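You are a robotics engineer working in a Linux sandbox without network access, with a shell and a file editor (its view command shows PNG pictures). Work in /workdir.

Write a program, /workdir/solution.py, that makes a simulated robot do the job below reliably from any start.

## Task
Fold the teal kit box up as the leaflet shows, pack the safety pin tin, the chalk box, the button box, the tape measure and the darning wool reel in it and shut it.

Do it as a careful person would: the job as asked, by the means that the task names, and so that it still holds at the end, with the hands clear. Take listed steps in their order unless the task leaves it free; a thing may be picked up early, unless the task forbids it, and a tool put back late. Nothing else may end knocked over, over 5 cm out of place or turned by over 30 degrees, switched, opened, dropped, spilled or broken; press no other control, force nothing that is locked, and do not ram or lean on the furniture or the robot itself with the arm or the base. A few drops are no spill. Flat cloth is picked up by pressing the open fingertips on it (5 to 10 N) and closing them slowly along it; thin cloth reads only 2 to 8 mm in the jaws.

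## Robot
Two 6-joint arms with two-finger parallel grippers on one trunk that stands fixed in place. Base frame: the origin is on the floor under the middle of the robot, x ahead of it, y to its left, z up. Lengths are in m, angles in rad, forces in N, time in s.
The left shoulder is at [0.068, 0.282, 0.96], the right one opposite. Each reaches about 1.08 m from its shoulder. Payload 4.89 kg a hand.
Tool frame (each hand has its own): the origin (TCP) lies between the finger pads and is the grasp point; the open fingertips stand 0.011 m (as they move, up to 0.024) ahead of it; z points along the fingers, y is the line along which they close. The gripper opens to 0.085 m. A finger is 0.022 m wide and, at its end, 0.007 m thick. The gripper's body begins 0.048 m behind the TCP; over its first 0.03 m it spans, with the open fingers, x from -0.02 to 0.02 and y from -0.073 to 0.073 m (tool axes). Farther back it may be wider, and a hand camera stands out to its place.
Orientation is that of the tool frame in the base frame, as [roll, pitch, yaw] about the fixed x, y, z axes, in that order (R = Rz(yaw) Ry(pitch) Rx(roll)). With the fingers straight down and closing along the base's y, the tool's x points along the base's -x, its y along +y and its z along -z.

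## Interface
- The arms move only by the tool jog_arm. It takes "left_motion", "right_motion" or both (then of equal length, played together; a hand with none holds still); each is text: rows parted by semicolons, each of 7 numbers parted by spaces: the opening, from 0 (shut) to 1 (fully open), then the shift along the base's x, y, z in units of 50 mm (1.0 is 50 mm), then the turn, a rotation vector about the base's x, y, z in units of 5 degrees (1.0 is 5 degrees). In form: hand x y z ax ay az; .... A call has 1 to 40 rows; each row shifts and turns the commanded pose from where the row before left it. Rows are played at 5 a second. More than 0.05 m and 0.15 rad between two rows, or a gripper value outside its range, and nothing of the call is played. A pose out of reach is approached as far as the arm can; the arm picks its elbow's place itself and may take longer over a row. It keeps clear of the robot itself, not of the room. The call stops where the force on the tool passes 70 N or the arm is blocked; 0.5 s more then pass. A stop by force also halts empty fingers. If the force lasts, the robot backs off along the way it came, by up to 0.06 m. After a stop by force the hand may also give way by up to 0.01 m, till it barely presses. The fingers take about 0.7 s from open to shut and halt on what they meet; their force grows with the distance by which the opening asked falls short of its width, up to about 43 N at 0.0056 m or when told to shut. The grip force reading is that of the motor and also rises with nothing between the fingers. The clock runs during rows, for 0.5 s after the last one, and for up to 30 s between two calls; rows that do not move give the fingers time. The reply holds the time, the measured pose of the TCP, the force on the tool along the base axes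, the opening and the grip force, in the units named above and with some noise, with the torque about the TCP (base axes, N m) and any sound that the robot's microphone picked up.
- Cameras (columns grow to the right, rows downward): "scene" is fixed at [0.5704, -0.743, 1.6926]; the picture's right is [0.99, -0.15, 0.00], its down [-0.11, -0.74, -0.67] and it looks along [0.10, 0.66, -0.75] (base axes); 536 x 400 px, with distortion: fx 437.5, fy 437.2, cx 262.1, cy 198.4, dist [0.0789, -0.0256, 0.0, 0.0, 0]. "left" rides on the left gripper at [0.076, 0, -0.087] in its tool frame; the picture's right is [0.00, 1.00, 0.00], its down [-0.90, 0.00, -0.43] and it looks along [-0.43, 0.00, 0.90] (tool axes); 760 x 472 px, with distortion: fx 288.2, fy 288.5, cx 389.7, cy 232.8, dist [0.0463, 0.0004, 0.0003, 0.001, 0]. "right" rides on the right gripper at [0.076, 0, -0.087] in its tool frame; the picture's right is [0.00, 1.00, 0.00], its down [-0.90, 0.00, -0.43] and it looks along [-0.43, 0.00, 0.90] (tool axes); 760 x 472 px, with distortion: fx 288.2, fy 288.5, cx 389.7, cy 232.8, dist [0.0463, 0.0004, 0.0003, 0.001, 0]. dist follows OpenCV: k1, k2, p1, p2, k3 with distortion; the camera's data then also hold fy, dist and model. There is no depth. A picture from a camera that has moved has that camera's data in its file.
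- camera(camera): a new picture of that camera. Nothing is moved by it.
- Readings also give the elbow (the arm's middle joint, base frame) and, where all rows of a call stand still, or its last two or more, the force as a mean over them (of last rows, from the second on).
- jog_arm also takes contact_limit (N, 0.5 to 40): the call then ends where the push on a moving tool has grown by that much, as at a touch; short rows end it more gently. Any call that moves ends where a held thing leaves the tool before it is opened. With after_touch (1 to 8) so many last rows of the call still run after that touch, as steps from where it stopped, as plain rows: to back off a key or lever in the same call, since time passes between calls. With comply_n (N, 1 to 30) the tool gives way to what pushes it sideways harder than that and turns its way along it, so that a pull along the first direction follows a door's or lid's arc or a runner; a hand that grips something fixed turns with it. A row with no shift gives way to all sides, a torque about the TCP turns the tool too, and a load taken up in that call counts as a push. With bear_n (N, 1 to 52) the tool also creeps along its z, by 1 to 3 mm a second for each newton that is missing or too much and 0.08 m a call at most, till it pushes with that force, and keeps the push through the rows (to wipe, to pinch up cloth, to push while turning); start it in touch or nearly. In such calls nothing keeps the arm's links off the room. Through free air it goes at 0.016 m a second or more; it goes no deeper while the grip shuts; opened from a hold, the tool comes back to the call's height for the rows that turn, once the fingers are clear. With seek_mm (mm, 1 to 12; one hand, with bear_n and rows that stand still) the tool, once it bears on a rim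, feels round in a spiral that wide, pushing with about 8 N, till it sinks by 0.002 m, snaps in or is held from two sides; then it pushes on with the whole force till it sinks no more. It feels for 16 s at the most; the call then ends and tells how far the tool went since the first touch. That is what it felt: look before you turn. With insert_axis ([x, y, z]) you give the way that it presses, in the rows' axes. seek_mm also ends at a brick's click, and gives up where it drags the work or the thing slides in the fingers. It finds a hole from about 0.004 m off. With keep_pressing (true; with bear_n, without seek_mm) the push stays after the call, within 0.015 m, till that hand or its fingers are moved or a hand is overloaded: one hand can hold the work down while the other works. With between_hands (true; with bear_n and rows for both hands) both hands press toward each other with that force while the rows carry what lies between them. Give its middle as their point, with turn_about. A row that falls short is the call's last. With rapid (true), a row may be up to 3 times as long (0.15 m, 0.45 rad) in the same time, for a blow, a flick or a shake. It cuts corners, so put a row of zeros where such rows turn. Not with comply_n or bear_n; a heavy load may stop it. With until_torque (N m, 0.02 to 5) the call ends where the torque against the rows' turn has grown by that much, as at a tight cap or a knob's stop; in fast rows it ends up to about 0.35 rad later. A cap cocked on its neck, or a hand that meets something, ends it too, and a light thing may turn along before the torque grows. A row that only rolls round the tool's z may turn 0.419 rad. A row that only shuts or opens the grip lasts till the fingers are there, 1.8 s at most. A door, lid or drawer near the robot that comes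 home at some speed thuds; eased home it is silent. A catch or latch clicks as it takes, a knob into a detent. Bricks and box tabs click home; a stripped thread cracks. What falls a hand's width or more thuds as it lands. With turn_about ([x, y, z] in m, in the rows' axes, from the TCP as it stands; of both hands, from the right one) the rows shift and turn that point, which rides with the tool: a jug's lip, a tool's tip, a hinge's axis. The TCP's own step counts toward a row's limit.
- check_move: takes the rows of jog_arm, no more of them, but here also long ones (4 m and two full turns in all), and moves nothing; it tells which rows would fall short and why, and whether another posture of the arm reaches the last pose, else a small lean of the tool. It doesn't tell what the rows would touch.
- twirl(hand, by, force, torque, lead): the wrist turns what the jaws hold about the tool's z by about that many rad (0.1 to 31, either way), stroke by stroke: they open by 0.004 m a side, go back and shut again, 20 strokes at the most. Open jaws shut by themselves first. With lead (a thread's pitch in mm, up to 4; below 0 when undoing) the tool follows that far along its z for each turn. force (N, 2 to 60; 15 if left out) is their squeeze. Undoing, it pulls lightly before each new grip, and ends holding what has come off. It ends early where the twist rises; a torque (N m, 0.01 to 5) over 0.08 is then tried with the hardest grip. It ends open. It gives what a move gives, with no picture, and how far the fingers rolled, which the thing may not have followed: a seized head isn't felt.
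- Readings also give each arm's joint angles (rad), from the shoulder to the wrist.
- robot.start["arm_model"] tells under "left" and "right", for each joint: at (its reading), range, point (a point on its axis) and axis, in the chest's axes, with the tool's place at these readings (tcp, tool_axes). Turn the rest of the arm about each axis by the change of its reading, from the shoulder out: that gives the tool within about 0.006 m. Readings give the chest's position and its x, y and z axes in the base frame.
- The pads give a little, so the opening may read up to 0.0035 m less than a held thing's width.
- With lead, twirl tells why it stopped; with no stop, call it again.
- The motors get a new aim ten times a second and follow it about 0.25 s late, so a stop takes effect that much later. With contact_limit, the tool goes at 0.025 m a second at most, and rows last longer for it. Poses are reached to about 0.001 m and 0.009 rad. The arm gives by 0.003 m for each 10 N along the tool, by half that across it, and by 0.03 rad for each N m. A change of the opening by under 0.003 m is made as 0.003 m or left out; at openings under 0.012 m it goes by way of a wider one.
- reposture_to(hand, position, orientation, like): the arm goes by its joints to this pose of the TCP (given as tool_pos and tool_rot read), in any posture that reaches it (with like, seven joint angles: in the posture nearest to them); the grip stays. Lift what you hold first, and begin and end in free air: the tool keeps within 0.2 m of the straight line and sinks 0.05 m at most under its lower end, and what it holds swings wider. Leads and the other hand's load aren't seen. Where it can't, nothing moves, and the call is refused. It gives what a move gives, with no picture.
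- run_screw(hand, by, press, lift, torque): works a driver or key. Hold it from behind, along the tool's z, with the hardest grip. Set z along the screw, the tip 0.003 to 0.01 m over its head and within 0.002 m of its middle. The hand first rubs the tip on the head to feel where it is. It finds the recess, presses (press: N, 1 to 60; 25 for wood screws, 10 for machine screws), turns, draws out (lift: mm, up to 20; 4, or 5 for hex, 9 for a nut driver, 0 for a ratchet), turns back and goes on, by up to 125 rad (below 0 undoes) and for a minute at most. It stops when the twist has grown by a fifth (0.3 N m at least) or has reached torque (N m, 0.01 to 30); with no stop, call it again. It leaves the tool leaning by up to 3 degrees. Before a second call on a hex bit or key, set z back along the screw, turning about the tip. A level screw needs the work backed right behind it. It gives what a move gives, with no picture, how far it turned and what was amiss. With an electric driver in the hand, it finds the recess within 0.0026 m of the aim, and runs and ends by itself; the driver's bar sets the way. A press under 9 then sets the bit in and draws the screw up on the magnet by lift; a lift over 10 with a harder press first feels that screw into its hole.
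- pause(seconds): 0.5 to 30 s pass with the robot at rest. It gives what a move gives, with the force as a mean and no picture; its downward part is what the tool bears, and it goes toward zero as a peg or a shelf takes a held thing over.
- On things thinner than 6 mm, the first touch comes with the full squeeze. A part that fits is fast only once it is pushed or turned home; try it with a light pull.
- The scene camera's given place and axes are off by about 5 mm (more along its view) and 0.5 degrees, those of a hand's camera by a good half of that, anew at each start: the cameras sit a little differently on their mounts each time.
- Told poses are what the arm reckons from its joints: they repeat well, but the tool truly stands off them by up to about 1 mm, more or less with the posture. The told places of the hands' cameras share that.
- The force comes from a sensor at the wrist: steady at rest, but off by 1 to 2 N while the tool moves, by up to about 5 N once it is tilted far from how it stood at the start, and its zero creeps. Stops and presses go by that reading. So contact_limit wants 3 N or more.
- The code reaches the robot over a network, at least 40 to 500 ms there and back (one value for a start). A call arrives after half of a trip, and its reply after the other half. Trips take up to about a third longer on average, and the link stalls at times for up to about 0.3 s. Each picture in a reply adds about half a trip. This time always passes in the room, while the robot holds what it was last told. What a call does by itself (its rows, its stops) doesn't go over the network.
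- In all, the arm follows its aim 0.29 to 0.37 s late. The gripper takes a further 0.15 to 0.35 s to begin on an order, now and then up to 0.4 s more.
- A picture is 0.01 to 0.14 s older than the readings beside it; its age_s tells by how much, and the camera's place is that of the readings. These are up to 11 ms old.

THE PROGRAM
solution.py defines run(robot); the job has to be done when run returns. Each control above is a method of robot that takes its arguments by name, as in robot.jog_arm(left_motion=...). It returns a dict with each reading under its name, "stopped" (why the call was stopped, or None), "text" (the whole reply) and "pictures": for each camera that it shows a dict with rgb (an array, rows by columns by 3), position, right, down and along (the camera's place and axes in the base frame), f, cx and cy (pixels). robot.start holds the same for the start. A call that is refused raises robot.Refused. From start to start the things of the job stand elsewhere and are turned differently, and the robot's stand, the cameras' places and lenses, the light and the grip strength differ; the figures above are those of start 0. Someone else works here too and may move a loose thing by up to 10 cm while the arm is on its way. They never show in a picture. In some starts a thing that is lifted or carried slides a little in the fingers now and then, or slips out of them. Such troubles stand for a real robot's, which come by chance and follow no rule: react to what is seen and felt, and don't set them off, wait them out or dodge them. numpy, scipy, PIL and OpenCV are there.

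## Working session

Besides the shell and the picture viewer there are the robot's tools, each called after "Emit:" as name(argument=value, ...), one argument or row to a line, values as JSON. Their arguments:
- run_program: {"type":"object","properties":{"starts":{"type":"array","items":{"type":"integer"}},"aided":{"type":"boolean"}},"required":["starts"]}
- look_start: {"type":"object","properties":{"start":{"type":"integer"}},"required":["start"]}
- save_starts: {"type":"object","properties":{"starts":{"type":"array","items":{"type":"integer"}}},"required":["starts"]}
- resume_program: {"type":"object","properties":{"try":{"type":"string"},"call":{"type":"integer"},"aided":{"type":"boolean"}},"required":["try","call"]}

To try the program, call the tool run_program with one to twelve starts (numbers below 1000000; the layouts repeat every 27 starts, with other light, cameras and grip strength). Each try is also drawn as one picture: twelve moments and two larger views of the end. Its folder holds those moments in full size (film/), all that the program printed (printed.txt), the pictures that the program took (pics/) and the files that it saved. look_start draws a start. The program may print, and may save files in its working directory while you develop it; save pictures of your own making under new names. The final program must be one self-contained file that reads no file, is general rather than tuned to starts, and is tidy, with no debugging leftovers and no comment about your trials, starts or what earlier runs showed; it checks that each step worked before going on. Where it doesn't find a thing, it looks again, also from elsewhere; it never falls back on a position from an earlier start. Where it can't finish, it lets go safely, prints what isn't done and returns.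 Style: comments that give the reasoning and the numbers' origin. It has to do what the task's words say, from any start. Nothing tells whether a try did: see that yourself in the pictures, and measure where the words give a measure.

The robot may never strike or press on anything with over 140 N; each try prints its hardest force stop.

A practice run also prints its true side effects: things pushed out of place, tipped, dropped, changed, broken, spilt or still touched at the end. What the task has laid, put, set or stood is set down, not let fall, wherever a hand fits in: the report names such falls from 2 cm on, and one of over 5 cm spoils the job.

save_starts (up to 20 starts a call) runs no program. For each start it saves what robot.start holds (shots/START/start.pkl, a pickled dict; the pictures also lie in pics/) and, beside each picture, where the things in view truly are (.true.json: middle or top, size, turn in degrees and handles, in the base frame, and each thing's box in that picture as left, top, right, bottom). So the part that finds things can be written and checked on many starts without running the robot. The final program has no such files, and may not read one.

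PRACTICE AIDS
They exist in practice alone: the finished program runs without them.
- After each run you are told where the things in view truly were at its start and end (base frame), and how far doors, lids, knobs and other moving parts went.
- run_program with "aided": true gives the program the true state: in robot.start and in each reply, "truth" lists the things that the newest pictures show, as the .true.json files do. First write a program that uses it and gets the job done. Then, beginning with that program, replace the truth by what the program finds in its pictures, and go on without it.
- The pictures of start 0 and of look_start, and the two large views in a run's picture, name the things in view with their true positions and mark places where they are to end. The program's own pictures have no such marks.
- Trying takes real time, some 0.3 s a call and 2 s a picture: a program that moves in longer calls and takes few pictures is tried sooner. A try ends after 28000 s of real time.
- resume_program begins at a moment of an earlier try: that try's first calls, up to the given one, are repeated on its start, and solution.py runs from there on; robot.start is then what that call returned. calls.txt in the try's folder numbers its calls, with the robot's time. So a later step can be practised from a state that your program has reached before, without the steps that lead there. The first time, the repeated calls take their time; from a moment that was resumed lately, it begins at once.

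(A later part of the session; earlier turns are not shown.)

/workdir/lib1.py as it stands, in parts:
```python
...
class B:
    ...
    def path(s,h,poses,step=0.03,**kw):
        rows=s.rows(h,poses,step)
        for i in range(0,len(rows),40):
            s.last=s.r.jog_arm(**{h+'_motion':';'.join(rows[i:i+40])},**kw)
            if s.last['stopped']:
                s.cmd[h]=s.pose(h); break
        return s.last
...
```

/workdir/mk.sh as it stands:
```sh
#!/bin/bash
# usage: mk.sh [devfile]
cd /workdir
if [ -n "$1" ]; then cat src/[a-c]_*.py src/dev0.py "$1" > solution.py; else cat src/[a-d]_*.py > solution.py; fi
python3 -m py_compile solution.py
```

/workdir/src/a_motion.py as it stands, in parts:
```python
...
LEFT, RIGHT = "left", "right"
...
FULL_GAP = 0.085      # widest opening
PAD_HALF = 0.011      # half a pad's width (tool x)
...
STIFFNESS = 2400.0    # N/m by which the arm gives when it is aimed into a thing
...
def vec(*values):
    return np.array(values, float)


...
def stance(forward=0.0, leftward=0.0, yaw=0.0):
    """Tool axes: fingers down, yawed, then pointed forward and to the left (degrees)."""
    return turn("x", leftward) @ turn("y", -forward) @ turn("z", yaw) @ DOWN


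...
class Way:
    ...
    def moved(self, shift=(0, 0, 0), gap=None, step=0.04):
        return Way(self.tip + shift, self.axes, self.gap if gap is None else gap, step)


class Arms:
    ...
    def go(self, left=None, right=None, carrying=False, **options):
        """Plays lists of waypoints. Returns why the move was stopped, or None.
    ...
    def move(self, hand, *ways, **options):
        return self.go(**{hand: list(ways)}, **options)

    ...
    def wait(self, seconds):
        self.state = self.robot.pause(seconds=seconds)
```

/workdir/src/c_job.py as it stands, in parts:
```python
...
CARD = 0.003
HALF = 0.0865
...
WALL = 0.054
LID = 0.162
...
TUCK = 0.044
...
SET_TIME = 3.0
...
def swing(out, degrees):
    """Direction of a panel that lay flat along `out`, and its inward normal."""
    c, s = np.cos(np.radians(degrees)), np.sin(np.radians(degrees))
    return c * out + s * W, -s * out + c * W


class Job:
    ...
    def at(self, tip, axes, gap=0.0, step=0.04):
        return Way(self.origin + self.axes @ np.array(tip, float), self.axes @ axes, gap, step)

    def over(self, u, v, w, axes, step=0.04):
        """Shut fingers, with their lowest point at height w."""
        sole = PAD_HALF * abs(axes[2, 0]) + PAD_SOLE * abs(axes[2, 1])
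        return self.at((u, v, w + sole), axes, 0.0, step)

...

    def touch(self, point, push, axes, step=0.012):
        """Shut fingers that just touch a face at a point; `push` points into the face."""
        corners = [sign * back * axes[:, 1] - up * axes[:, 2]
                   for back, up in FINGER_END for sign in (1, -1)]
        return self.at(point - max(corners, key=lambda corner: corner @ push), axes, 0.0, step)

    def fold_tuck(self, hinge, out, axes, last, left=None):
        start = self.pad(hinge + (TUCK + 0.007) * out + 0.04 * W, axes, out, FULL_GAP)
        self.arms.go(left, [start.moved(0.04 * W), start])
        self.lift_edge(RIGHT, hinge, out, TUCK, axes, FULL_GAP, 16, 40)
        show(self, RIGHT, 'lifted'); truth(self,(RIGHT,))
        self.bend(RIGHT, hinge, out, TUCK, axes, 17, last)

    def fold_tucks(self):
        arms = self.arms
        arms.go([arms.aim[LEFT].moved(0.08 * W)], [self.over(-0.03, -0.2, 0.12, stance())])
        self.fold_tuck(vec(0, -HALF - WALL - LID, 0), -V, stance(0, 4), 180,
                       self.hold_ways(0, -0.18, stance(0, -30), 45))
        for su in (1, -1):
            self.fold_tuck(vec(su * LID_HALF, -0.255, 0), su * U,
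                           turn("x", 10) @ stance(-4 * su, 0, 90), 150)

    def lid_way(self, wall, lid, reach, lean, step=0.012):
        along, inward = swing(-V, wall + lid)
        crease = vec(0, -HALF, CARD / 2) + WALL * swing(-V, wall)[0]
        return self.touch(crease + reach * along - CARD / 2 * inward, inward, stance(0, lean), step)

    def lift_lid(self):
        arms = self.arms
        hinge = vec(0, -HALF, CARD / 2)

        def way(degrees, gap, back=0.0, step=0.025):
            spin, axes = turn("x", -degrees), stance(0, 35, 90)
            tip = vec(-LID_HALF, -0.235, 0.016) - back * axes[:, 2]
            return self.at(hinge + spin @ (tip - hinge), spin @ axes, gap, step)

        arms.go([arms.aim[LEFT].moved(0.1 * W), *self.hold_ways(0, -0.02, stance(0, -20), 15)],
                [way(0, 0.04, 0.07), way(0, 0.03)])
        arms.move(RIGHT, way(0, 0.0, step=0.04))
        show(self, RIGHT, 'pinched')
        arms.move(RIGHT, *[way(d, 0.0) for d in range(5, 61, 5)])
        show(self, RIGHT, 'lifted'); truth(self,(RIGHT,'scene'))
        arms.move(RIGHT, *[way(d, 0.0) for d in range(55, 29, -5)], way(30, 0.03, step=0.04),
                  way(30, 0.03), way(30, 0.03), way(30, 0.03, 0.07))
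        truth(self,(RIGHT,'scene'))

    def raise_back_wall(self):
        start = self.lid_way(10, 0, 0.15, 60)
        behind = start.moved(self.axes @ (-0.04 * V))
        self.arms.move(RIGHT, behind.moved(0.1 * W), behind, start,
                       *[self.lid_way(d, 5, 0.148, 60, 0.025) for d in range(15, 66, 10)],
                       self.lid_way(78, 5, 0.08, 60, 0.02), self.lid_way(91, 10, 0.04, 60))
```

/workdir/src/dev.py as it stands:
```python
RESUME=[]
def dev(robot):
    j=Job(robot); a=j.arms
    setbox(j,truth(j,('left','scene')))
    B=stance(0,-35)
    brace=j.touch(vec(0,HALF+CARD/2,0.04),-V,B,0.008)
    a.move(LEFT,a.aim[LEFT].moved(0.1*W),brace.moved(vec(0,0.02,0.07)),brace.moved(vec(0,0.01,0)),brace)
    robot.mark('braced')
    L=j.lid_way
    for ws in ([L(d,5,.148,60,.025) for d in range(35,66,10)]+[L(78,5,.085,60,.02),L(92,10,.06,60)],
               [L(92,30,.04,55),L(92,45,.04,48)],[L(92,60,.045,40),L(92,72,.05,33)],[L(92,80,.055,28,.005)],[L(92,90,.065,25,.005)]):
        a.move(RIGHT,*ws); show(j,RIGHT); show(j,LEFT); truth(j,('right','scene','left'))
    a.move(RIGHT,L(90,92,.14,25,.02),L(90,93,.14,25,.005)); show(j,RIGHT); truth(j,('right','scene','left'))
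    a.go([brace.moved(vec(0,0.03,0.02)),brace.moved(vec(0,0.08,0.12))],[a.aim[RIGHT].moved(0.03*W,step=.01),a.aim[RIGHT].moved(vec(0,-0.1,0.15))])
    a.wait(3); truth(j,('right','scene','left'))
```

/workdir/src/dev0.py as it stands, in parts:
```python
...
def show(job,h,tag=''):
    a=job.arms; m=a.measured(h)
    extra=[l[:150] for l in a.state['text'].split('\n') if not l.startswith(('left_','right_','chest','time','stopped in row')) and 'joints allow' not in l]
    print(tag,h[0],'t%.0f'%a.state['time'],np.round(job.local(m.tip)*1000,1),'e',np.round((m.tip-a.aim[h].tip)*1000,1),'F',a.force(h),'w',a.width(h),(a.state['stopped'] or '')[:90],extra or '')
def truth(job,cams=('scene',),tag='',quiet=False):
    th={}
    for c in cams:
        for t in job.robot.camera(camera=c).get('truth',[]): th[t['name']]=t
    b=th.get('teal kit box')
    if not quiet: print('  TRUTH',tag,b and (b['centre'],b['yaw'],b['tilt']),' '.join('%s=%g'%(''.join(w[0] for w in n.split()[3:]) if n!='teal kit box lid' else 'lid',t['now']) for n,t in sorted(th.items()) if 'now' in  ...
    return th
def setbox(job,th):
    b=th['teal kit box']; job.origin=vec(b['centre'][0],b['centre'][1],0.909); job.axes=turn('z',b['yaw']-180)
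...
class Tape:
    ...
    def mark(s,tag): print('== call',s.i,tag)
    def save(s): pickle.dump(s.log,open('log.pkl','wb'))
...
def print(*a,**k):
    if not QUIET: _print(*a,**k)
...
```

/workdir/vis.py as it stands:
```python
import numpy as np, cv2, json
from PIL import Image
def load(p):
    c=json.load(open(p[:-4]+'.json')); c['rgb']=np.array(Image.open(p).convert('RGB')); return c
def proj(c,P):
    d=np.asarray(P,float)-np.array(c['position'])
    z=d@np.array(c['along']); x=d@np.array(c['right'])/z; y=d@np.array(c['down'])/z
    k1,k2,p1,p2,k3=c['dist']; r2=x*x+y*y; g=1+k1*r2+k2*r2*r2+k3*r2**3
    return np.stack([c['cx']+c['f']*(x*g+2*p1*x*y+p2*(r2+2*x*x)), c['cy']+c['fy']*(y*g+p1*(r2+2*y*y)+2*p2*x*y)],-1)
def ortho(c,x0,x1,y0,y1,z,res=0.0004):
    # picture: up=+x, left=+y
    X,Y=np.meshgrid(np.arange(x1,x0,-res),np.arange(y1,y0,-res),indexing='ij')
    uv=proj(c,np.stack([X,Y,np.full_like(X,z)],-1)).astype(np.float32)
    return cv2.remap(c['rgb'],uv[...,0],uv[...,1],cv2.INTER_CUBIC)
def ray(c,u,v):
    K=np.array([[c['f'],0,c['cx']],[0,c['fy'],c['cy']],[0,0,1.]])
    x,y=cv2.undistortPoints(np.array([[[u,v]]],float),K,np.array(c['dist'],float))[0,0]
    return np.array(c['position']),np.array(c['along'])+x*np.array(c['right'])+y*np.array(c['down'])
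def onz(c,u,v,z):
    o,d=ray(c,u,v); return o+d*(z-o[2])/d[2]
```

```bash
cd /workdir
python3 - <<'E'
s=open('src/c_job.py').read()
s=s.replace("""    def touch(self, point, push, axes, step=0.012):
        \"\"\"Shut fingers that just touch a face at a point; `push` points into the face.\"\"\"
        corners = [sign * back * axes[:, 1] - up * axes[:, 2]
                   for back, up in FINGER_END for sign in (1, -1)]
        return self.at(point - max(corners, key=lambda corner: corner @ push), axes, 0.0, step)
""","""    def touch(self, point, push, axes, step=0.012):
        \"\"\"Shut fingers that just touch a face at a point; `push` points into the face.\"\"\"
        corners = [sign * back * axes[:, 1] - up * axes[:, 2]
                   for back, up in FINGER_END for sign in (1, -1)]
        corner = max(corners, key=lambda corner: corner @ push)
        edge = PAD_HALF * np.sign(np.round(axes[:, 0] @ push, 3)) * axes[:, 0]
        return self.at(point - corner * (abs(axes[:, 1] @ push) > 1e-3) - edge, axes, 0.0, step)
""")
s=s.replace("-V, stance(0, 4), 180,","-V, stance(0, 4), 105,")
s=s.replace("""    def lid_way(self, wall, lid, reach, lean, step=0.012):
        along, inward = swing(-V, wall + lid)
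        crease = vec(0, -HALF, CARD / 2) + WALL * swing(-V, wall)[0]
        return self.touch(crease + reach * along - CARD / 2 * inward, inward, stance(0, lean), step)
""","""    def lid_way(self, wall, lid, reach, gap=0.0, step=0.012):
        along, inward = swing(-V, wall + lid)
        crease = vec(0, -HALF, CARD / 2) + WALL * swing(-V, wall)[0]
        point = crease + reach * along - CARD / 2 * inward
        lean = np.degrees(np.arccos(max((point[1] + HALF + CARD / 2) / FULL_GAP, 0.5)))
        axes = stance(0, lean)
        corners = FINGER_END[:, :1] * axes[:, 1] - FINGER_END[:, 1:] * axes[:, 2]
        rim = point - corners[np.argmax(corners @ inward)]
        return self.at(rim - axes[:, 1] * gap / 2, axes, gap, step)
""")
s=s[:s.index("    def raise_back_wall")]+'''    def raise_back_wall(self):
        start = self.lid_way(10, 0, 0.15)
        behind = start.moved(self.axes @ (-0.04 * V))
        self.arms.move(RIGHT, behind.moved(0.1 * W), behind, start,
                       *[self.lid_way(d, 5, 0.148, step=0.025) for d in range(15, 66, 10)],
                       self.lid_way(78, 5, 0.08, step=0.02), self.lid_way(91, 10, 0.04))
        self.arms.wait(SET_TIME)
        self.arms.move(RIGHT, *[self.lid_way(d, 0, r, step=0.025) for d, r in ((75, .1), (60, .15), (30, .15))])

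    def shut(self):
        arms = self.arms
        brace = self.touch(vec(0, HALF + CARD / 2, 0.045), -V, stance(0, -50, -90), 0.008)
        arms.go([brace.moved(self.axes @ vec(0, 0.03, 0.07)), brace.moved(self.axes @ (0.01 * V)), brace],
                [self.lid_way(28, 0, 0.15, FULL_GAP, 0.04)])
        self.robot.mark('braced')
        arms.move(RIGHT, *[self.lid_way(d, 5, 0.148, FULL_GAP, 0.025) for d in range(35, 66, 10)],
                  self.lid_way(78, 5, 0.09, FULL_GAP, 0.02),
                  *[self.lid_way(91, d, r, FULL_GAP) for d, r in ((10, .07), (28, .062), (45, .06), (60, .062))])
        show(self, RIGHT, 'ajar'); truth(self, ('right', 'scene', 'left'))
        axes = stance(0, -12, -90)

        def horn(rim, step=0.008):
            return self.touch(rim, -V, axes, step)

        def at_tip(lid, flap, depth, clear=0.0, step=0.008):
            along, inward = swing(-V, 90 + lid + flap)
            tip = (vec(0, -HALF, CARD / 2 + WALL) + LID * swing(-V, 90 + lid)[0]
                   + TUCK * along - CARD / 2 * inward)
            return horn(tip + depth * axes[:, 2] + clear * V, step)

        arms.move(LEFT, brace.moved(self.axes @ vec(0, 0.03, 0.01), step=0.02), at_tip(61, 55, 0.012, 0.02, 0.04),
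                  at_tip(61, 55, 0.012), at_tip(61, 70, 0.016), at_tip(61, 85, 0.02), at_tip(61, 100, 0.023))
        show(self, LEFT, 'pushed'); show(self, RIGHT); truth(self, ('right', 'scene', 'left'))
        arms.go([horn(vec(0, 0.069, 0.063), 0.002), horn(vec(0, 0.073, 0.062), 0.002)],
                [self.lid_way(90, 70, 0.066, FULL_GAP, 0.004), self.lid_way(90, 79, 0.07, FULL_GAP, 0.004)])
        show(self, LEFT, 'in'); show(self, RIGHT); truth(self, ('right', 'scene', 'left'))
        flat = stance(0, 0, -90)
        arms.move(LEFT, horn(vec(0, 0.09, 0.065)), horn(vec(0, 0.09, 0.11), 0.03), self.over(0, 0.073, 0.105, flat),
                  self.over(0, 0.073, 0.057 - 12 / STIFFNESS, flat, 0.008))
        arms.wait(SET_TIME)
        show(self, LEFT, 'home'); show(self, RIGHT); truth(self, ('right', 'scene', 'left'))
        arms.go([self.over(0, 0.073, 0.08, flat, 0.008), self.over(0, 0.16, 0.18, flat)],
                [arms.aim[RIGHT].moved(self.axes @ vec(0, -0.02, 0.02), step=0.008),
                 arms.aim[RIGHT].moved(self.axes @ vec(0, -0.1, 0.15))])
'''
s=s.replace("        show(self, RIGHT, 'lifted'); truth(self,(RIGHT,))\n","").replace("        show(self, RIGHT, 'pinched')\n","").replace("        show(self, RIGHT, 'lifted'); truth(self,(RIGHT,'scene'))\n","").replace("        truth(self,(RIGHT,'scene'))\n","")
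open('src/c_job.py','w').write(s)
open('src/dev.py','w').write('''RESUME=[]
def dev(robot):
    j=Job(robot); a=j.arms
    setbox(j,truth(j,('left',)))
    j.fold_tucks(); setbox(j,truth(j,('right','scene'))); robot.mark('tucks')
    j.lift_lid(); robot.mark('lifted')
    j.raise_back_wall()
    a.move(LEFT,a.aim[LEFT].moved(0.12*W),j.over(0,0.15,0.15,stance()))
    setbox(j,truth(j,('left','scene'))); robot.mark('open')
    j.shut()
    a.wait(5); truth(j,('right','scene','left'))
''')
E
./mk.sh src/dev.py
```

```text
(no output)
```

Emit:
resume_program(
  try="036_start3",
  call=79,
  aided=true,
)

```text
start 3: the program ran to its end; ended at 336 s after 65 calls; force stops 0; side effects: none; picture: runs/039_start3/film.png
truly, at the start (base frame, m): teal kit box middle [0.765, 0.081, 0.91], turned 180.0 degrees; safety pin tin middle [0.765, 0.375, 0.918], turned -86.0 degrees; teal kit box inside top [0.765, 0.08, 0.912], turned 180.0 degrees; chalk box middle [0.68, 0.375, 0.917], turned -93.0 degrees; button box middle [0.72, -0.355, 0.918], turned -85.0 degrees; tape measure middle [0.85, 0.375, 0.918], turned -90.0 degrees; darning wool reel middle [0.82, -0.355, 0.919], turned -90.0 degrees; teal kit box right front ear middle [0.652, 0.194, 0.91], turned to -0.0 degrees (shut 90.0, open 0.0); teal kit box inner wall middle [0.765, 0.254, 0.91], turned to -0.0 degrees (shut 90.0, open 0.0); teal kit box wall top middle [0.765, 0.225, 0.91], turned to -0.0 degrees (shut 90.0, open 0.0); teal kit box front wall middle [0.765, 0.195, 0.91], turned to -0.0 degrees (shut 90.0, open 0.0); teal kit box right side middle [0.652, 0.081, 0.91], turned to -0.0 degrees (shut 90.0, open 0.0); teal kit box right lid wing middle [0.662, -0.143,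 0.91], turned to 0.0 degrees (shut 90.0, open 0.0); teal kit box right back ear middle [0.652, -0.031, 0.91], turned to 0.0 degrees (shut 90.0, open 0.0); teal kit box lid middle [0.765, -0.14, 0.91], turned to 0.0 degrees (shut 90.0, open 0.0); teal kit box back wall middle [0.765, -0.032, 0.91], turned to -0.0 degrees (shut 90.0, open 0.0)
truly, at the end (base frame, m): safety pin tin middle [0.766, 0.375, 0.918], turned -86.0 degrees; chalk box middle [0.681, 0.375, 0.917], turned -93.0 degrees; button box middle [0.721, -0.355, 0.918], turned -86.0 degrees; tape measure middle [0.851, 0.375, 0.918], turned -90.0 degrees; darning wool reel middle [0.821, -0.355, 0.919], turned -90.0 degrees; teal kit box wall top middle [0.724, 0.165, 0.963], turned to 93.0 degrees (shut 90.0, open 0.0); teal kit box front wall middle [0.724, 0.168, 0.937], turned to 89.5 degrees (shut 90.0, open 0.0); teal kit box lid flap middle [0.724, 0.156, 0.941], turned to 86.8 degrees (shut 90.0, open 0.0); teal kit box inner wall middle [0.724, 0.161, 0.937], turned to 86.5 degrees (shut 90.0, open 0.0); teal kit box back wall middle [0.727, -0.007, 0.937], turned to 87.6 degrees (shut 90.0, open 0.0); teal kit box right front ear middle [0.667, 0.163, 0.937], turned to 89.6 degrees (shut 90.0, open 0.0); teal kit box right back ear middle [0.67, -0.003, 0.937], turned to 89.5 degrees (shut 90.0, open 0.0); teal kit box lid middle [0.726, 0.074, 0.963], turned to 92.6 degrees (shut 90.0, open 0.0); black project board middle [0.766, 0.01, 0.904], turned -90.0 degrees; teal kit box left lid wing middle [0.808, 0.079, 0.943], turned to 88.0 degrees (shut 90.0, open 0.0); teal kit box right lid wing middle [0.643, 0.076, 0.943], turned to 88.0 degrees (shut 90.0, open 0.0)
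truly, parts that move: teal kit box right front ear turns from 90 (shut) to 0 (open) degrees: -0 at the start, -0 to 89.8 on the way, 89.6 at the end; teal kit box inner wall turns from 90 (shut) to 0 (open) degrees: -0 at the start, -0 to 86.5 on the way, 86.5 at the end; teal kit box wall top turns from 90 (shut) to 0 (open) degrees: -0 at the start, -0 to 93 on the way, 93 at the end; teal kit box front wall turns from 90 (shut) to 0 (open) degrees: -0 at the start, -0 to 89.8 on the way, 89.5 at the end; teal kit box right side turns from 90 (shut) to 0 (open) degrees: -0 at the start, -0 to 89.7 on the way, 89.5 at the end; teal kit box right lid wing turns from 90 (shut) to 0 (open) degrees: 0 at the start, 0 to 147.4 on the way, 88 at the end; teal kit box right back ear turns from 90 (shut) to 0 (open) degrees: 0 at the start, 0 to 90 on the way, 89.5 at the end; teal kit box lid turns from 90 (shut) to 0 (open) degrees: 0 at the start, -0.3 to 92.6 on the way, 92.6 at the end
  TRUTH  ([0.723, 0.08, 0.91], -179.0, 0) bw=-0 fw=89.5 iw=86.4 lbe=84.9 ls=89.7 rbe=84.3 rs=89.7 wt=92.8
bent r t211 [   0.4 -269.5   35.4] e [ 1.  -1.3 -0.6] F [ 0.5 -3.2 -0.8] w 0.0524  
  TRUTH  ([0.723, 0.08, 0.91], -179.0, 0) bw=-0 lbe=84.8 llw=0.1 ls=89.7 lid=0 lf=104.7 rbe=84.3 rlw=0.1
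bent r t234 [  32.8 -255.3   22.1] e [1.2 0.3 1.5] F [1.9 1.2 2.4] w 0.0405  
  TRUTH  ([0.724, 0.08, 0.91], -180.0, 0) bw=-0 lbe=84.8 llw=149.4 ls=89.7 lid=0 lf=59.9 rbe=84.3 rlw=0.1
bent r t256 [ -33.3 -255.    22.6] e [-0.4  0.6  0.3] F [-4.3 -1.   1.9] w 0.0407  
  TRUTH  ([0.724, 0.08, 0.91], -179.0, 0) bw=-0 lbe=84.8 llw=86.9 lid=0 lf=59.9 rbe=84.3 rlw=147.4 rs=89.7
  TRUTH  ([0.724, 0.08, 0.91], -179.0, 0) bw=-0 lbe=84.8 llw=86.9 lid=0.1 lf=59.9 rbe=84.3 rlw=86.2 rs=89.7
== call 31 tucks
== call 35 lifted
  TRUTH  ([0.725, 0.08, 0.91], -179.0, 0) bw=38.4 fw=89.5 iw=86.5 lbe=85.8 llw=86.9 lid=-0.1 lf=59.7 rbe=85.6 rfe=89.6 rlw=86.2 wt=92.7
== call 42 open
== call 43 braced
ajar r t305 [  0.4 -61.7  55.7] e [ 0.4 -1.6  0.9] F [-1.8 -4.1 -0.4] w 0.085  
  TRUTH  ([0.725, 0.079, 0.91], -179.0, 0) bw=90.5 fw=89.8 iw=86.5 lbe=90 llw=87.8 lid=58.9 lf=59.7 rbe=90 rfe=89.8 rlw=87.6 rs=89.5 wt=92.7
pushed l t310 [ 0.3 76.5 68.2] e [ 0.3 -0.4  0. ] F [-0.3  1.8  0.6] w 0.0  
 r t310 [  0.6 -61.7  55.8] e [ 0.6 -1.6  1. ] F [-1.3 -3.1  0.2] w 0.085  
  TRUTH  ([0.725, 0.08, 0.91], -179.0, 0) bw=90.3 fw=89.5 iw=86.5 llw=87.8 lid=58.6 lf=98.9 rbe=89.8 rlw=87.6 rs=89.5 wt=92.7
in l t315 [ 0.2 83.  59.7] e [ 0.2 -0.7 -0.1] F [ 0.5  1.5 -0.2] w 0.0  
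 r t315 [  1.2 -54.6  48.1] e [ 1.2 -1.6  2. ] F [-0.8 -3.3  3.2] w 0.085  
  TRUTH  ([0.726, 0.08, 0.91], -179.0, 0) bw=90.5 fw=89.5 iw=86.5 llw=87.9 lid=74.5 lf=106.9 rbe=90 rlw=87.8 wt=92.7
home l t324 [ 0.5 71.9 56.7] e [ 0.5 -1.1  4.7] F [-1.1  0.6 10.5] w 0.0  
 r t324 [  1.  -53.5  46.6] e [ 1.1 -0.5  0.4] F [-1.5 -0.9 -1. ] w 0.085  
  TRUTH  ([0.725, 0.081, 0.91], -179.0, 0) bw=87.6 fw=89.5 iw=86.5 llw=88 lid=92.6 lf=86.8 rbe=89.5 rfe=89.6 rlw=88 wt=93
  TRUTH  None bw=87.6 fw=89.5 iw=86.5 llw=88 lid=92.6 lf=86.8 rbe=89.5 rfe=89.6 rlw=88 wt=93
== call 65 end
```

View /workdir/runs/039_start3/film.png

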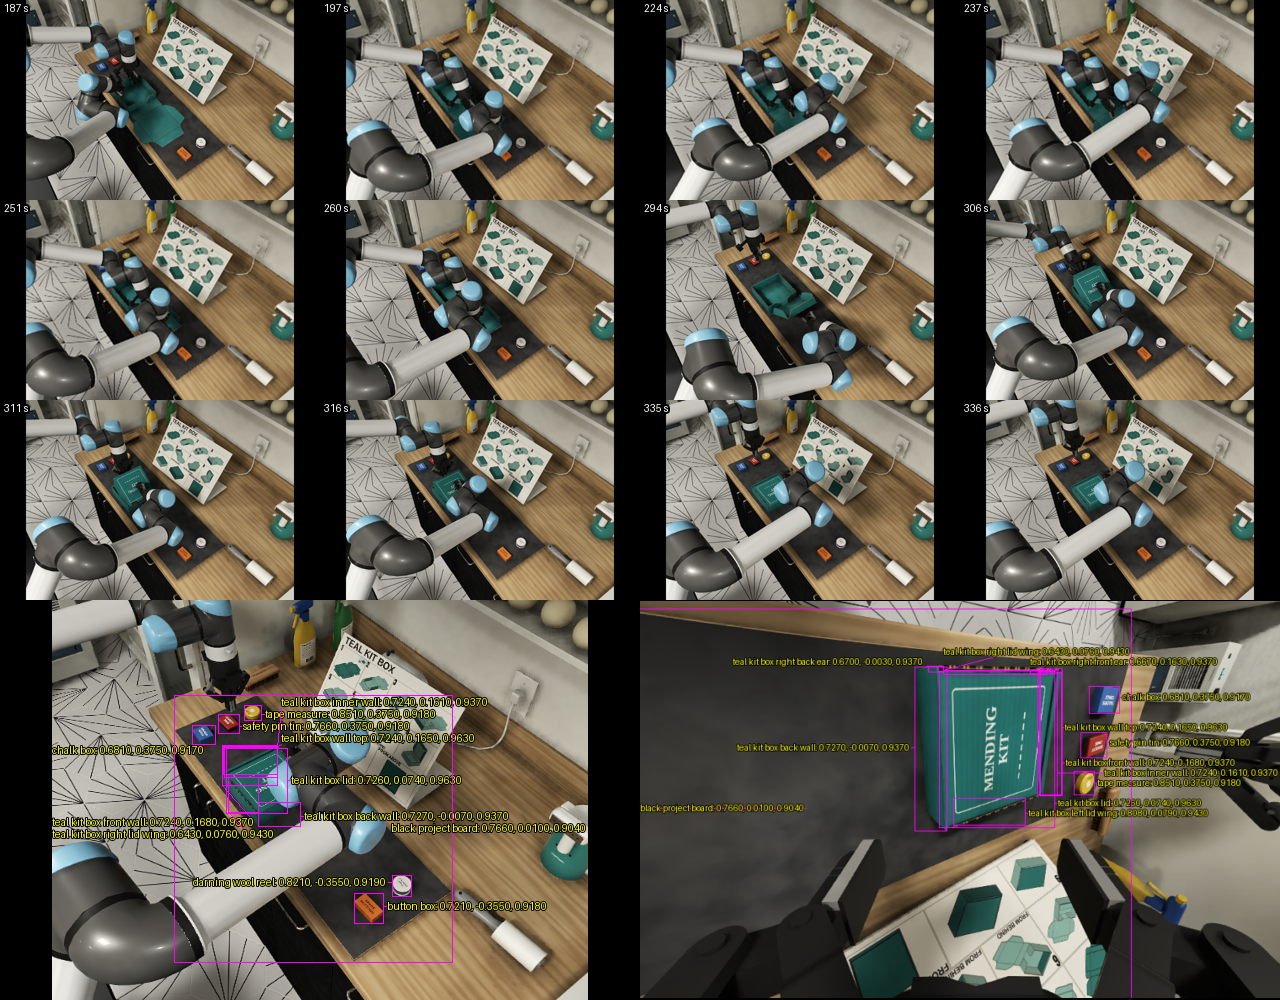

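```bash
cd /workdir && cp src/c_job.py v/c_job_039.py
ls runs/039_start3/pics | tail -8
```

```text
174_left.json
174_left.png
177_right.json
177_right.png
178_scene.json
178_scene.png
179_left.json
179_left.png
```

```bash
cd /workdir && cat > v/pack.py <<'E'
import numpy as np, itertools, sys
from scipy.optimize import minimize
items=[('tin',60,40),('chalk',54,44),('button',60,34),('tape',50,0),('reel',44,0)]
ang=np.radians(np.arange(0,360,7.5)); D=np.c_[np.cos(ang),np.sin(ang)]
def rect(c,a,ha,hb):
    b=np.array([-a[1],a[0]]); return D@c+ha*abs(D@a)+hb*abs(D@b)
def dist(s,t): return np.max(-s-np.roll(t,24))
def clear(p,dirs,long):
    out=[];prev=[]
    for i,(n,l,w) in enumerate(items):
        c=p[2*i:2*i+2]; a=np.array([np.cos(dirs[i]),np.sin(dirs[i])])
        g,o=((l,w) if long[i] else (w,l)) if w else (l,l)
        s=rect(c,a,g/2,o/2) if w else D@c+l/2
        out+=[73-s[0]+3,73-s[24]+3,66.6-s[12]+3,69.4-s[36]+3]
        k=rect(c,a,g/2+2.5+29,14.5); out+=[85-k[0],85-k[24],78.5-k[12],82-k[36]]
        f=rect(c,a,g/2+2.5+14.5,11)
        for t in prev: out+=[dist(s,t),dist(f,t)]
        prev.append(s)
    return np.array(out)
rng=np.random.default_rng(int(sys.argv[1])); res=[]
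for it in range(500):
    dirs=np.radians([*rng.choice([0,90],3),*rng.choice([0,45,90,135],2)]); long=[0,0,0,0,0]
    p=rng.uniform(-50,50,10)
    r=minimize(lambda x:-x[-1],np.r_[p,-30],method='SLSQP',constraints={'type':'ineq','fun':lambda x:clear(x[:-1],dirs,long)-x[-1]},options={'maxiter':40})
    res.append((clear(r.x[:-1],dirs,long).min(),np.degrees(dirs).round(),r.x[:-1].round().reshape(5,2).tolist()))
res.sort(key=lambda r:-r[0])
for r in res[:5]: print(round(r[0],1),r[1],r[2])
E
nproc; for s in 1 2 3; do (timeout 500 python3 v/pack.py $s > v/pack$s.txt &) ; done; sleep 100; cat v/pack?.txt; cat kin.py
```

```text
2
1.1 [ 0. 90.  0. 45. 90.] [[10.0, -41.0], [-44.0, -15.0], [-32.0, 39.0], [21.0, 27.0], [53.0, -27.0]]
0.8 [ 90.   0.  90. 135.   0.] [[45.0, 4.0], [30.0, -45.0], [-45.0, -33.0], [-24.0, 10.0], [6.0, 47.0]]
0.6 [ 90.   0.   0. 135.  90.] [[-45.0, 3.0], [-31.0, -45.0], [12.0, 39.0], [23.0, -31.0], [53.0, 24.0]]
0.6 [90.  0. 90.  0.  0.] [[45.0, -8.0], [21.0, 41.0], [-42.0, 29.0], [-28.0, -13.0], [3.0, -50.0]]
-0.5 [90.  0.  0.  0.  0.] [[-16.0, -3.0], [-32.0, 43.0], [37.0, -42.0], [-29.0, -48.0], [30.0, 41.0]]
1.0 [90. 90.  0.  0.  0.] [[31.0, 12.0], [-28.0, -4.0], [27.0, -39.0], [-27.0, 44.0], [-30.0, -49.0]]
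0.8 [ 0. 90. 90.  0. 90.] [[0.0, 25.0], [48.0, 18.0], [-45.0, -33.0], [28.0, -30.0], [-42.0, 24.0]]
0.8 [ 0.  0. 90. 90. 90.] [[5.0, -39.0], [8.0, 42.0], [-45.0, 29.0], [50.0, -1.0], [-38.0, -28.0]]
-0.3 [ 0. 90.  0. 45. 90.] [[34.0, 40.0], [-47.0, 25.0], [11.0, -43.0], [-35.0, -27.0], [50.0, -29.0]]
-0.5 [ 0. 90. 90.  0.  0.] [[-3.0, 38.0], [-49.0, 24.0], [46.0, 31.0], [-7.0, -45.0], [32.0, -9.0]]
1.0 [90.  0.  0. 45.  0.] [[42.0, -6.0], [30.0, 42.0], [-32.0, -41.0], [-33.0, 22.0], [29.0, -49.0]]
-0.1 [  0.  90.   0. 135.  90.] [[12.0, 40.0], [-49.0, -29.0], [14.0, -35.0], [-35.0, 22.0], [54.0, 21.0]]
-0.3 [90.  0.  0.  0.  0.] [[46.0, -10.0], [31.0, 36.0], [-26.0, 40.0], [-2.0, -48.0], [-32.0, -12.0]]
-0.5 [90.  0.  0. 90. 90.] [[47.0, -15.0], [-5.0, -46.0], [19.0, 35.0], [-52.0, -26.0], [-19.0, 26.0]]
-0.5 [ 90.   0.   0. 135.   0.] [[-23.0, 7.0], [23.0, -40.0], [-33.0, -43.0], [33.0, 28.0], [-29.0, 48.0]]
import numpy as np, pickle
from scipy.spatial.transform import Rotation as Rot
def rv(v):
    v=np.asarray(v,float); a=np.linalg.norm(v)
    if a<1e-12: return np.eye(3)
    k=v/a; K=np.array([[0,-k[2],k[1]],[k[2],0,-k[0]],[-k[1],k[0],0]])
    return np.eye(3)+np.sin(a)*K+(1-np.cos(a))*K@K
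S=pickle.load(open('/workdir/shots/0/start.pkl','rb'))
IDX=[0,1,3,4,5,6]
class Arm:
    def __init__(s,h,st=S):
        m=st['arm_model'][h]; c=np.array(st['chest position'])
        s.q0=np.array(m['at'])[IDX]; s.rng=np.array(m['range'])[IDX]
        s.pt=np.array(m['point'])[IDX]+c; s.ax=np.array(m['axis'])[IDX]; s.ax/=np.linalg.norm(s.ax,axis=1)[:,None]
        s.tcp=np.array(m['tcp'])+c; s.R=np.array(m['tool_axes']).T
    def fk(s,q):
        R=np.eye(3); t=np.zeros(3); P=[];A=[]
        for i in range(6):
            P.append(R@s.pt[i]+t); A.append(R@s.ax[i])
            r=rv(s.ax[i]*(q[i]-s.q0[i])); t=t+R@(s.pt[i]-r@s.pt[i]); R=R@r
        return R@s.tcp+t,R@s.R,np.array(P),np.array(A)
    def ik(s,p,R,q=None,it=60):
        q=s.q0.copy() if q is None else q.copy()
        for k in range(it):
            pp,RR,P,A=s.fk(q)
            e=np.r_[p-pp,0.3*Rot.from_matrix(R@RR.T).as_rotvec()]
            if np.linalg.norm(e)<1e-4: break
            J=np.r_[np.cross(A,pp-P).T,0.3*A.T]
            dq=J.T@np.linalg.solve(J@J.T+1e-4*np.eye(6),e)
            dq*=min(1,0.3/np.abs(dq).max())
            q=np.clip(q+dq,s.rng[:,0],s.rng[:,1])
        return q,np.linalg.norm(e)
DOWN=np.array([[-1,0,0],[0,1,0],[0,0,-1.]])
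if __name__=='__main__':
    for h in ['left','right']:
        a=Arm(h)
        for name,w in [('down',[0,0,0]),('fwd15',[0,-.26,0]),('fwd30',[0,-.52,0]),('fwd45',[0,-.78,0]),('back20',[0,.35,0]),('to-y30',[-.52,0,0]),('to+y30',[.52,0,0]),('to-y60',[-1.05,0,0]),('to+y60',[1.05,0,0])]:
            out=[]
            for y in [-0.45,-0.3,-0.15,0,0.15,0.3,0.45]:
                q=None; x=0.5
                while x<1.3:
                    qq,e=a.ik(np.array([x,y,0.935]),rv(w)@DOWN,q)
                    if e>1e-3 or qq[2]<0.2: break
                    q=qq; x+=0.01
                out.append(round(x-0.01,2))
            print(h,name,out)
```

```bash
cd /workdir && python3 - <<'E'
s=open('v/pack.py').read()
s=s.replace("for it in range(500):","for it in range(400):").replace("*rng.choice([0,45,90,135],2)]); long=[0,0,0,0,0]","*rng.choice([0,90],2)]); long=[*rng.choice([0,1,1,1],3),0,0]")
s=s.replace("73-s[0]+3,73-s[24]+3,66.6-s[12]+3,69.4-s[36]+3","79-s[0],79-s[24],73-s[12],79-s[36]").replace("np.degrees(dirs).round(),","(np.degrees(dirs).round().tolist(),[int(x) for x in long]),").replace("res[:5]","res[:8]")
open('v/pack.py','w').write(s)
E
for s in 1 2; do (timeout 300 python3 v/pack.py $s > v/pack$s.txt &) ; done; sleep 60; cat v/pack[12].txt
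```

```text
3.9 ([0.0, 90.0, 0.0, 90.0, 0.0], [0, 1, 1, 0, 0]) [[1.0, -7.0], [-50.0, -10.0], [-20.0, -58.0], [50.0, -21.0], [-28.0, 47.0]]
3.9 ([0.0, 90.0, 90.0, 0.0, 90.0], [1, 0, 1, 0, 0]) [[13.0, -55.0], [-38.0, -9.0], [58.0, -1.0], [-25.0, 42.0], [15.0, 9.0]]
2.5 ([0.0, 0.0, 0.0, 90.0, 90.0], [1, 1, 1, 0, 0]) [[3.0, 51.0], [1.0, -55.0], [0.0, 11.0], [-52.0, -23.0], [55.0, 18.0]]
2.2 ([0.0, 90.0, 90.0, 0.0, 0.0], [0, 1, 1, 0, 0]) [[19.0, 5.0], [-25.0, -11.0], [58.0, 14.0], [24.0, -52.0], [-26.0, 49.0]]
2.0 ([0.0, 90.0, 0.0, 0.0, 90.0], [0, 0, 1, 0, 0]) [[-9.0, 5.0], [48.0, -3.0], [7.0, 54.0], [4.0, -52.0], [-53.0, -1.0]]
2.0 ([0.0, 90.0, 0.0, 0.0, 0.0], [0, 1, 1, 0, 0]) [[-31.0, -47.0], [55.0, 5.0], [-21.0, 54.0], [-21.0, 10.0], [30.0, -55.0]]
2.0 ([0.0, 90.0, 0.0, 0.0, 90.0], [0, 0, 1, 0, 0]) [[1.0, 5.0], [50.0, 3.0], [-11.0, 54.0], [11.0, -52.0], [-51.0, -4.0]]
2.0 ([0.0, 0.0, 0.0, 0.0, 90.0], [1, 0, 0, 0, 0]) [[21.0, 51.0], [-7.0, 2.0], [34.0, -44.0], [-27.0, -52.0], [-55.0, 8.0]]
3.5 ([90.0, 0.0, 0.0, 90.0, 90.0], [1, 1, 1, 0, 0]) [[-2.0, 2.0], [11.0, -53.0], [-20.0, 52.0], [-50.0, -22.0], [44.0, 18.0]]
2.4 ([90.0, 90.0, 0.0, 0.0, 0.0], [1, 1, 0, 0, 0]) [[-57.0, -9.0], [-12.0, -3.0], [34.0, 41.0], [26.0, -52.0], [-25.0, 49.0]]
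2.2 ([90.0, 90.0, 90.0, 0.0, 0.0], [1, 1, 1, 0, 0]) [[47.0, -15.0], [-55.0, 11.0], [8.0, -11.0], [26.0, 46.0], [-29.0, -55.0]]
2.2 ([0.0, 90.0, 0.0, 0.0, 90.0], [0, 1, 1, 0, 0]) [[-11.0, 41.0], [-55.0, 15.0], [13.0, -60.0], [17.0, -16.0], [55.0, 23.0]]
2.0 ([0.0, 0.0, 0.0, 90.0, 90.0], [1, 1, 1, 0, 0]) [[12.0, -54.0], [-6.0, 49.0], [1.0, 8.0], [-52.0, -23.0], [55.0, -2.0]]
2.0 ([0.0, 90.0, 0.0, 0.0, 90.0], [0, 1, 1, 0, 0]) [[32.0, -47.0], [-55.0, 14.0], [17.0, 54.0], [26.0, 10.0], [-13.0, -26.0]]
2.0 ([90.0, 0.0, 90.0, 90.0, 0.0], [0, 1, 1, 0, 0]) [[47.0, -11.0], [12.0, 49.0], [-55.0, 15.0], [-10.0, -17.0], [29.0, -55.0]]
1.6 ([90.0, 0.0, 90.0, 0.0, 90.0], [1, 1, 1, 0, 0]) [[57.0, -4.0], [23.0, 49.0], [-60.0, -17.0], [18.0, -52.0], [-20.0, -17.0]]
```

```bash
cd /workdir
python3 - <<'E'
from PIL import Image
im=Image.new('RGB',(4*380,6*236))
for k,s in enumerate(range(0,24,2)):
    for j,c in enumerate(('left','right')):
        im.paste(Image.open(f'shots/{s}/pics/000_{c}.png').resize((380,236)),((k%2*2+j)*380,k//2*236))
im.save('v/a.png')
E
cat shots/0/pics/000_left.json; python3 -c "
import pickle;s=pickle.load(open('/workdir/shots/0/start.pkl','rb'));print(s.keys());print({k:(v if k!='rgb' else v.shape) for k,v in s['pictures']['left'].items()})"
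```

```text
{"position": [0.4713, 0.313, 1.2672], "right": [0.0011, 1.0, -0.0011], "down": [0.9037, -0.0005, 0.4281], "along": [0.4281, -0.0015, -0.9037], "f": 288.2, "cx": 389.7, "cy": 232.8, "fy": 288.5, "dist": [0.0463, 0.0004, 0.0003, 0.001, 0], "model": "radial", "age_s": 0.024}dict_keys(['stopped', 'text', 'time', 'left_tool_pos', 'left_tool_rot', 'left_contact_force', 'left_ft_torque', 'left_width', 'left_finger_force', 'left_joint angles', 'left_elbow', 'right_tool_pos', 'right_tool_rot', 'right_contact_force', 'right_ft_torque', 'right_width', 'right_finger_force', 'right_joint angles', 'right_elbow', 'chest position', 'chest axes', 'pictures', 'arm_model'])
{'position': array([0.4713, 0.313 , 1.2672]), 'right': array([ 0.0011,  1.    , -0.0011]), 'down': array([ 9.037e-01, -5.000e-04,  4.281e-01]), 'along': array([ 0.4281, -0.0015, -0.9037]), 'f': 288.2, 'cx': 389.7, 'cy': 232.8, 'fy': 288.5, 'dist': array([0.0463, 0.0004, 0.0003, 0.001 , 0.    ]), 'model': 'radial', 'age_s': 0.024, 'rgb': (472, 760, 3)}
```

View /workdir/v/a.png

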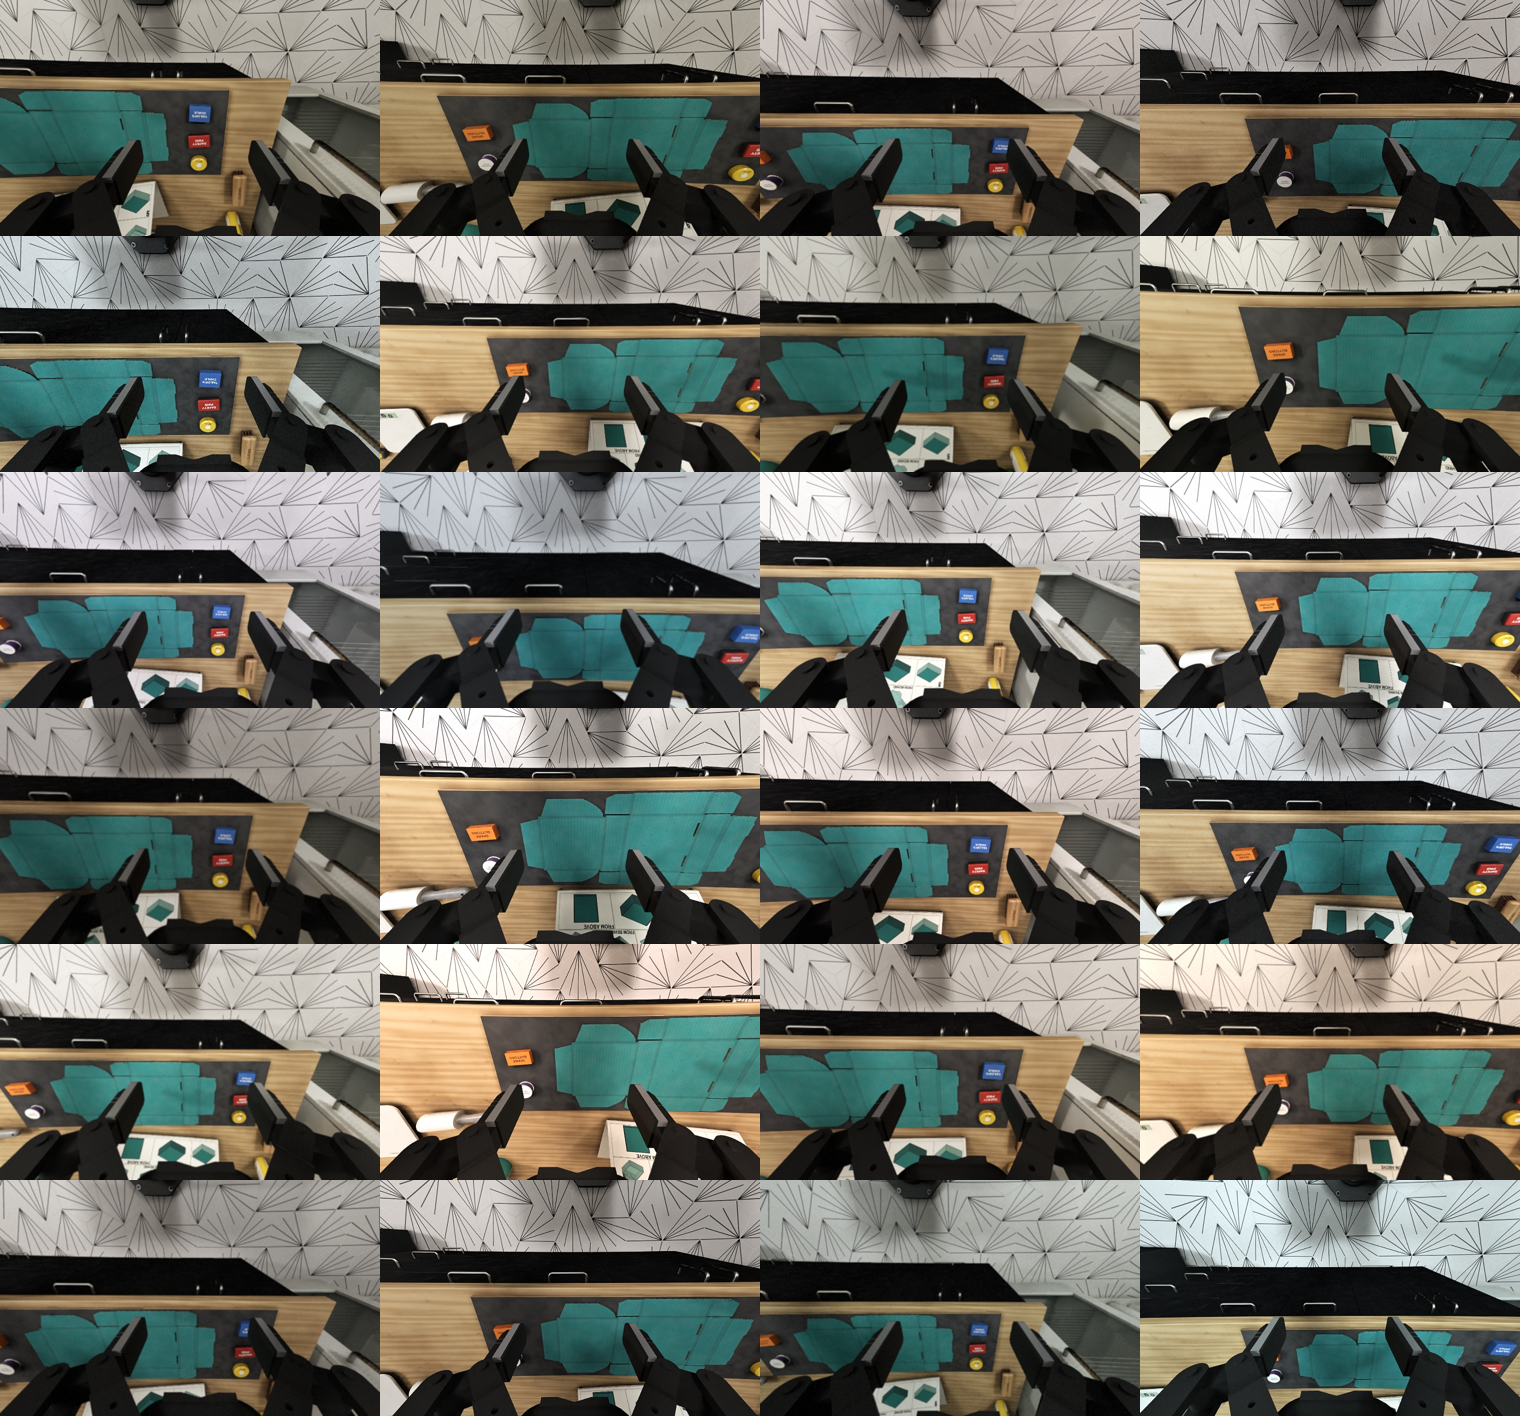

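```bash
cd /workdir && cat > v/mean.py <<'E'
import sys; sys.path.insert(0,'/workdir')
from vis import *
import glob
res=.0005; ims=[]
for s in range(27):
    for cam in ('left','right'):
        p=f'shots/{s}/pics/000_{cam}.png'; c=load(p)
        b=[t for t in json.load(open(p[:-4]+'.true.json')) if t['name']=='teal kit box'][0]['centre']
        X,Y=np.meshgrid(b[0]+.16-res*np.arange(640),b[1]+.22-res*np.arange(1180),indexing='ij')
        uv=proj(c,np.stack([X,Y,np.full_like(X,.912)],-1)).astype(np.float32)
        o=cv2.remap(c['rgb'].astype(np.float32),uv[...,0],uv[...,1],cv2.INTER_CUBIC)
        t=(o[...,1]+o[...,2])/2-o[...,0]; top=np.median(t[t>25]); t=np.clip(t/top,0,1)
        lum=o.mean(-1); bl=np.median(lum[5+25:45,900:1000])
        ok=(cv2.dilate((lum<0.55*bl).astype(np.uint8),np.ones((3,3)))>0)
        ok=~(cv2.dilate(cv2.morphologyEx(ok.astype(np.uint8),cv2.MORPH_OPEN,np.ones((21,21))),np.ones((41,41)))>0)
        ims.append((t.astype(np.float32),ok.astype(np.float32)))
mean=sum(t*k for t,k in ims)/(sum(k for t,k in ims)+1e-3)
for it in range(2):
    acc=0;n=0;Hs=[]
    for t,k in ims:
        H=np.eye(3,dtype=np.float32)
        try: _,H=cv2.findTransformECC(cv2.resize(mean,None,fx=.5,fy=.5,interpolation=cv2.INTER_AREA),cv2.resize(t,None,fx=.5,fy=.5,interpolation=cv2.INTER_AREA),H,cv2.MOTION_HOMOGRAPHY,(3,40,1e-5),cv2.resize(k,None,fx=.5,fy=.5).astype(np.uint8),9)
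        except cv2.error: continue
        S=np.array([[2,0,.5],[0,2,.5],[0,0,1.]]); H=S@H@np.linalg.inv(S); Hs.append(H)
        w=lambda a:cv2.warpPerspective(a,H,(1180,640),flags=cv2.INTER_LINEAR|cv2.WARP_INVERSE_MAP)
        acc=acc+w(t)*w(k); n=n+w(k)
    mean=(acc/(n+1e-3)).astype(np.float32); print(len(Hs),np.round(np.mean(Hs,0),4))
np.save('v/mean.npy',mean)
big=cv2.resize(mean,None,fx=4,fy=4,interpolation=cv2.INTER_LINEAR)
cs,_=cv2.findContours((big>.47).astype(np.uint8),cv2.RETR_EXTERNAL,cv2.CHAIN_APPROX_NONE)
c=cv2.approxPolyDP(max(cs,key=len),4,True)[:,0]
print([(round(160-((y+.5)/4-.5)*.5,1),round(220-((x+.5)/4-.5)*.5,1)) for x,y in c.tolist()])
Image.fromarray((mean*255).astype(np.uint8)).save('v/a.png')
E
python3 v/mean.py
```

```text
Traceback (most recent call last):
  File "/workdir/v/mean.py", line 8, in <module>
    b=[t for t in json.load(open(p[:-4]+'.true.json')) if t['name']=='teal kit box'][0]['centre']
                                                          ~^^^^^^^^
TypeError: string indices must be integers, not 'str'
```

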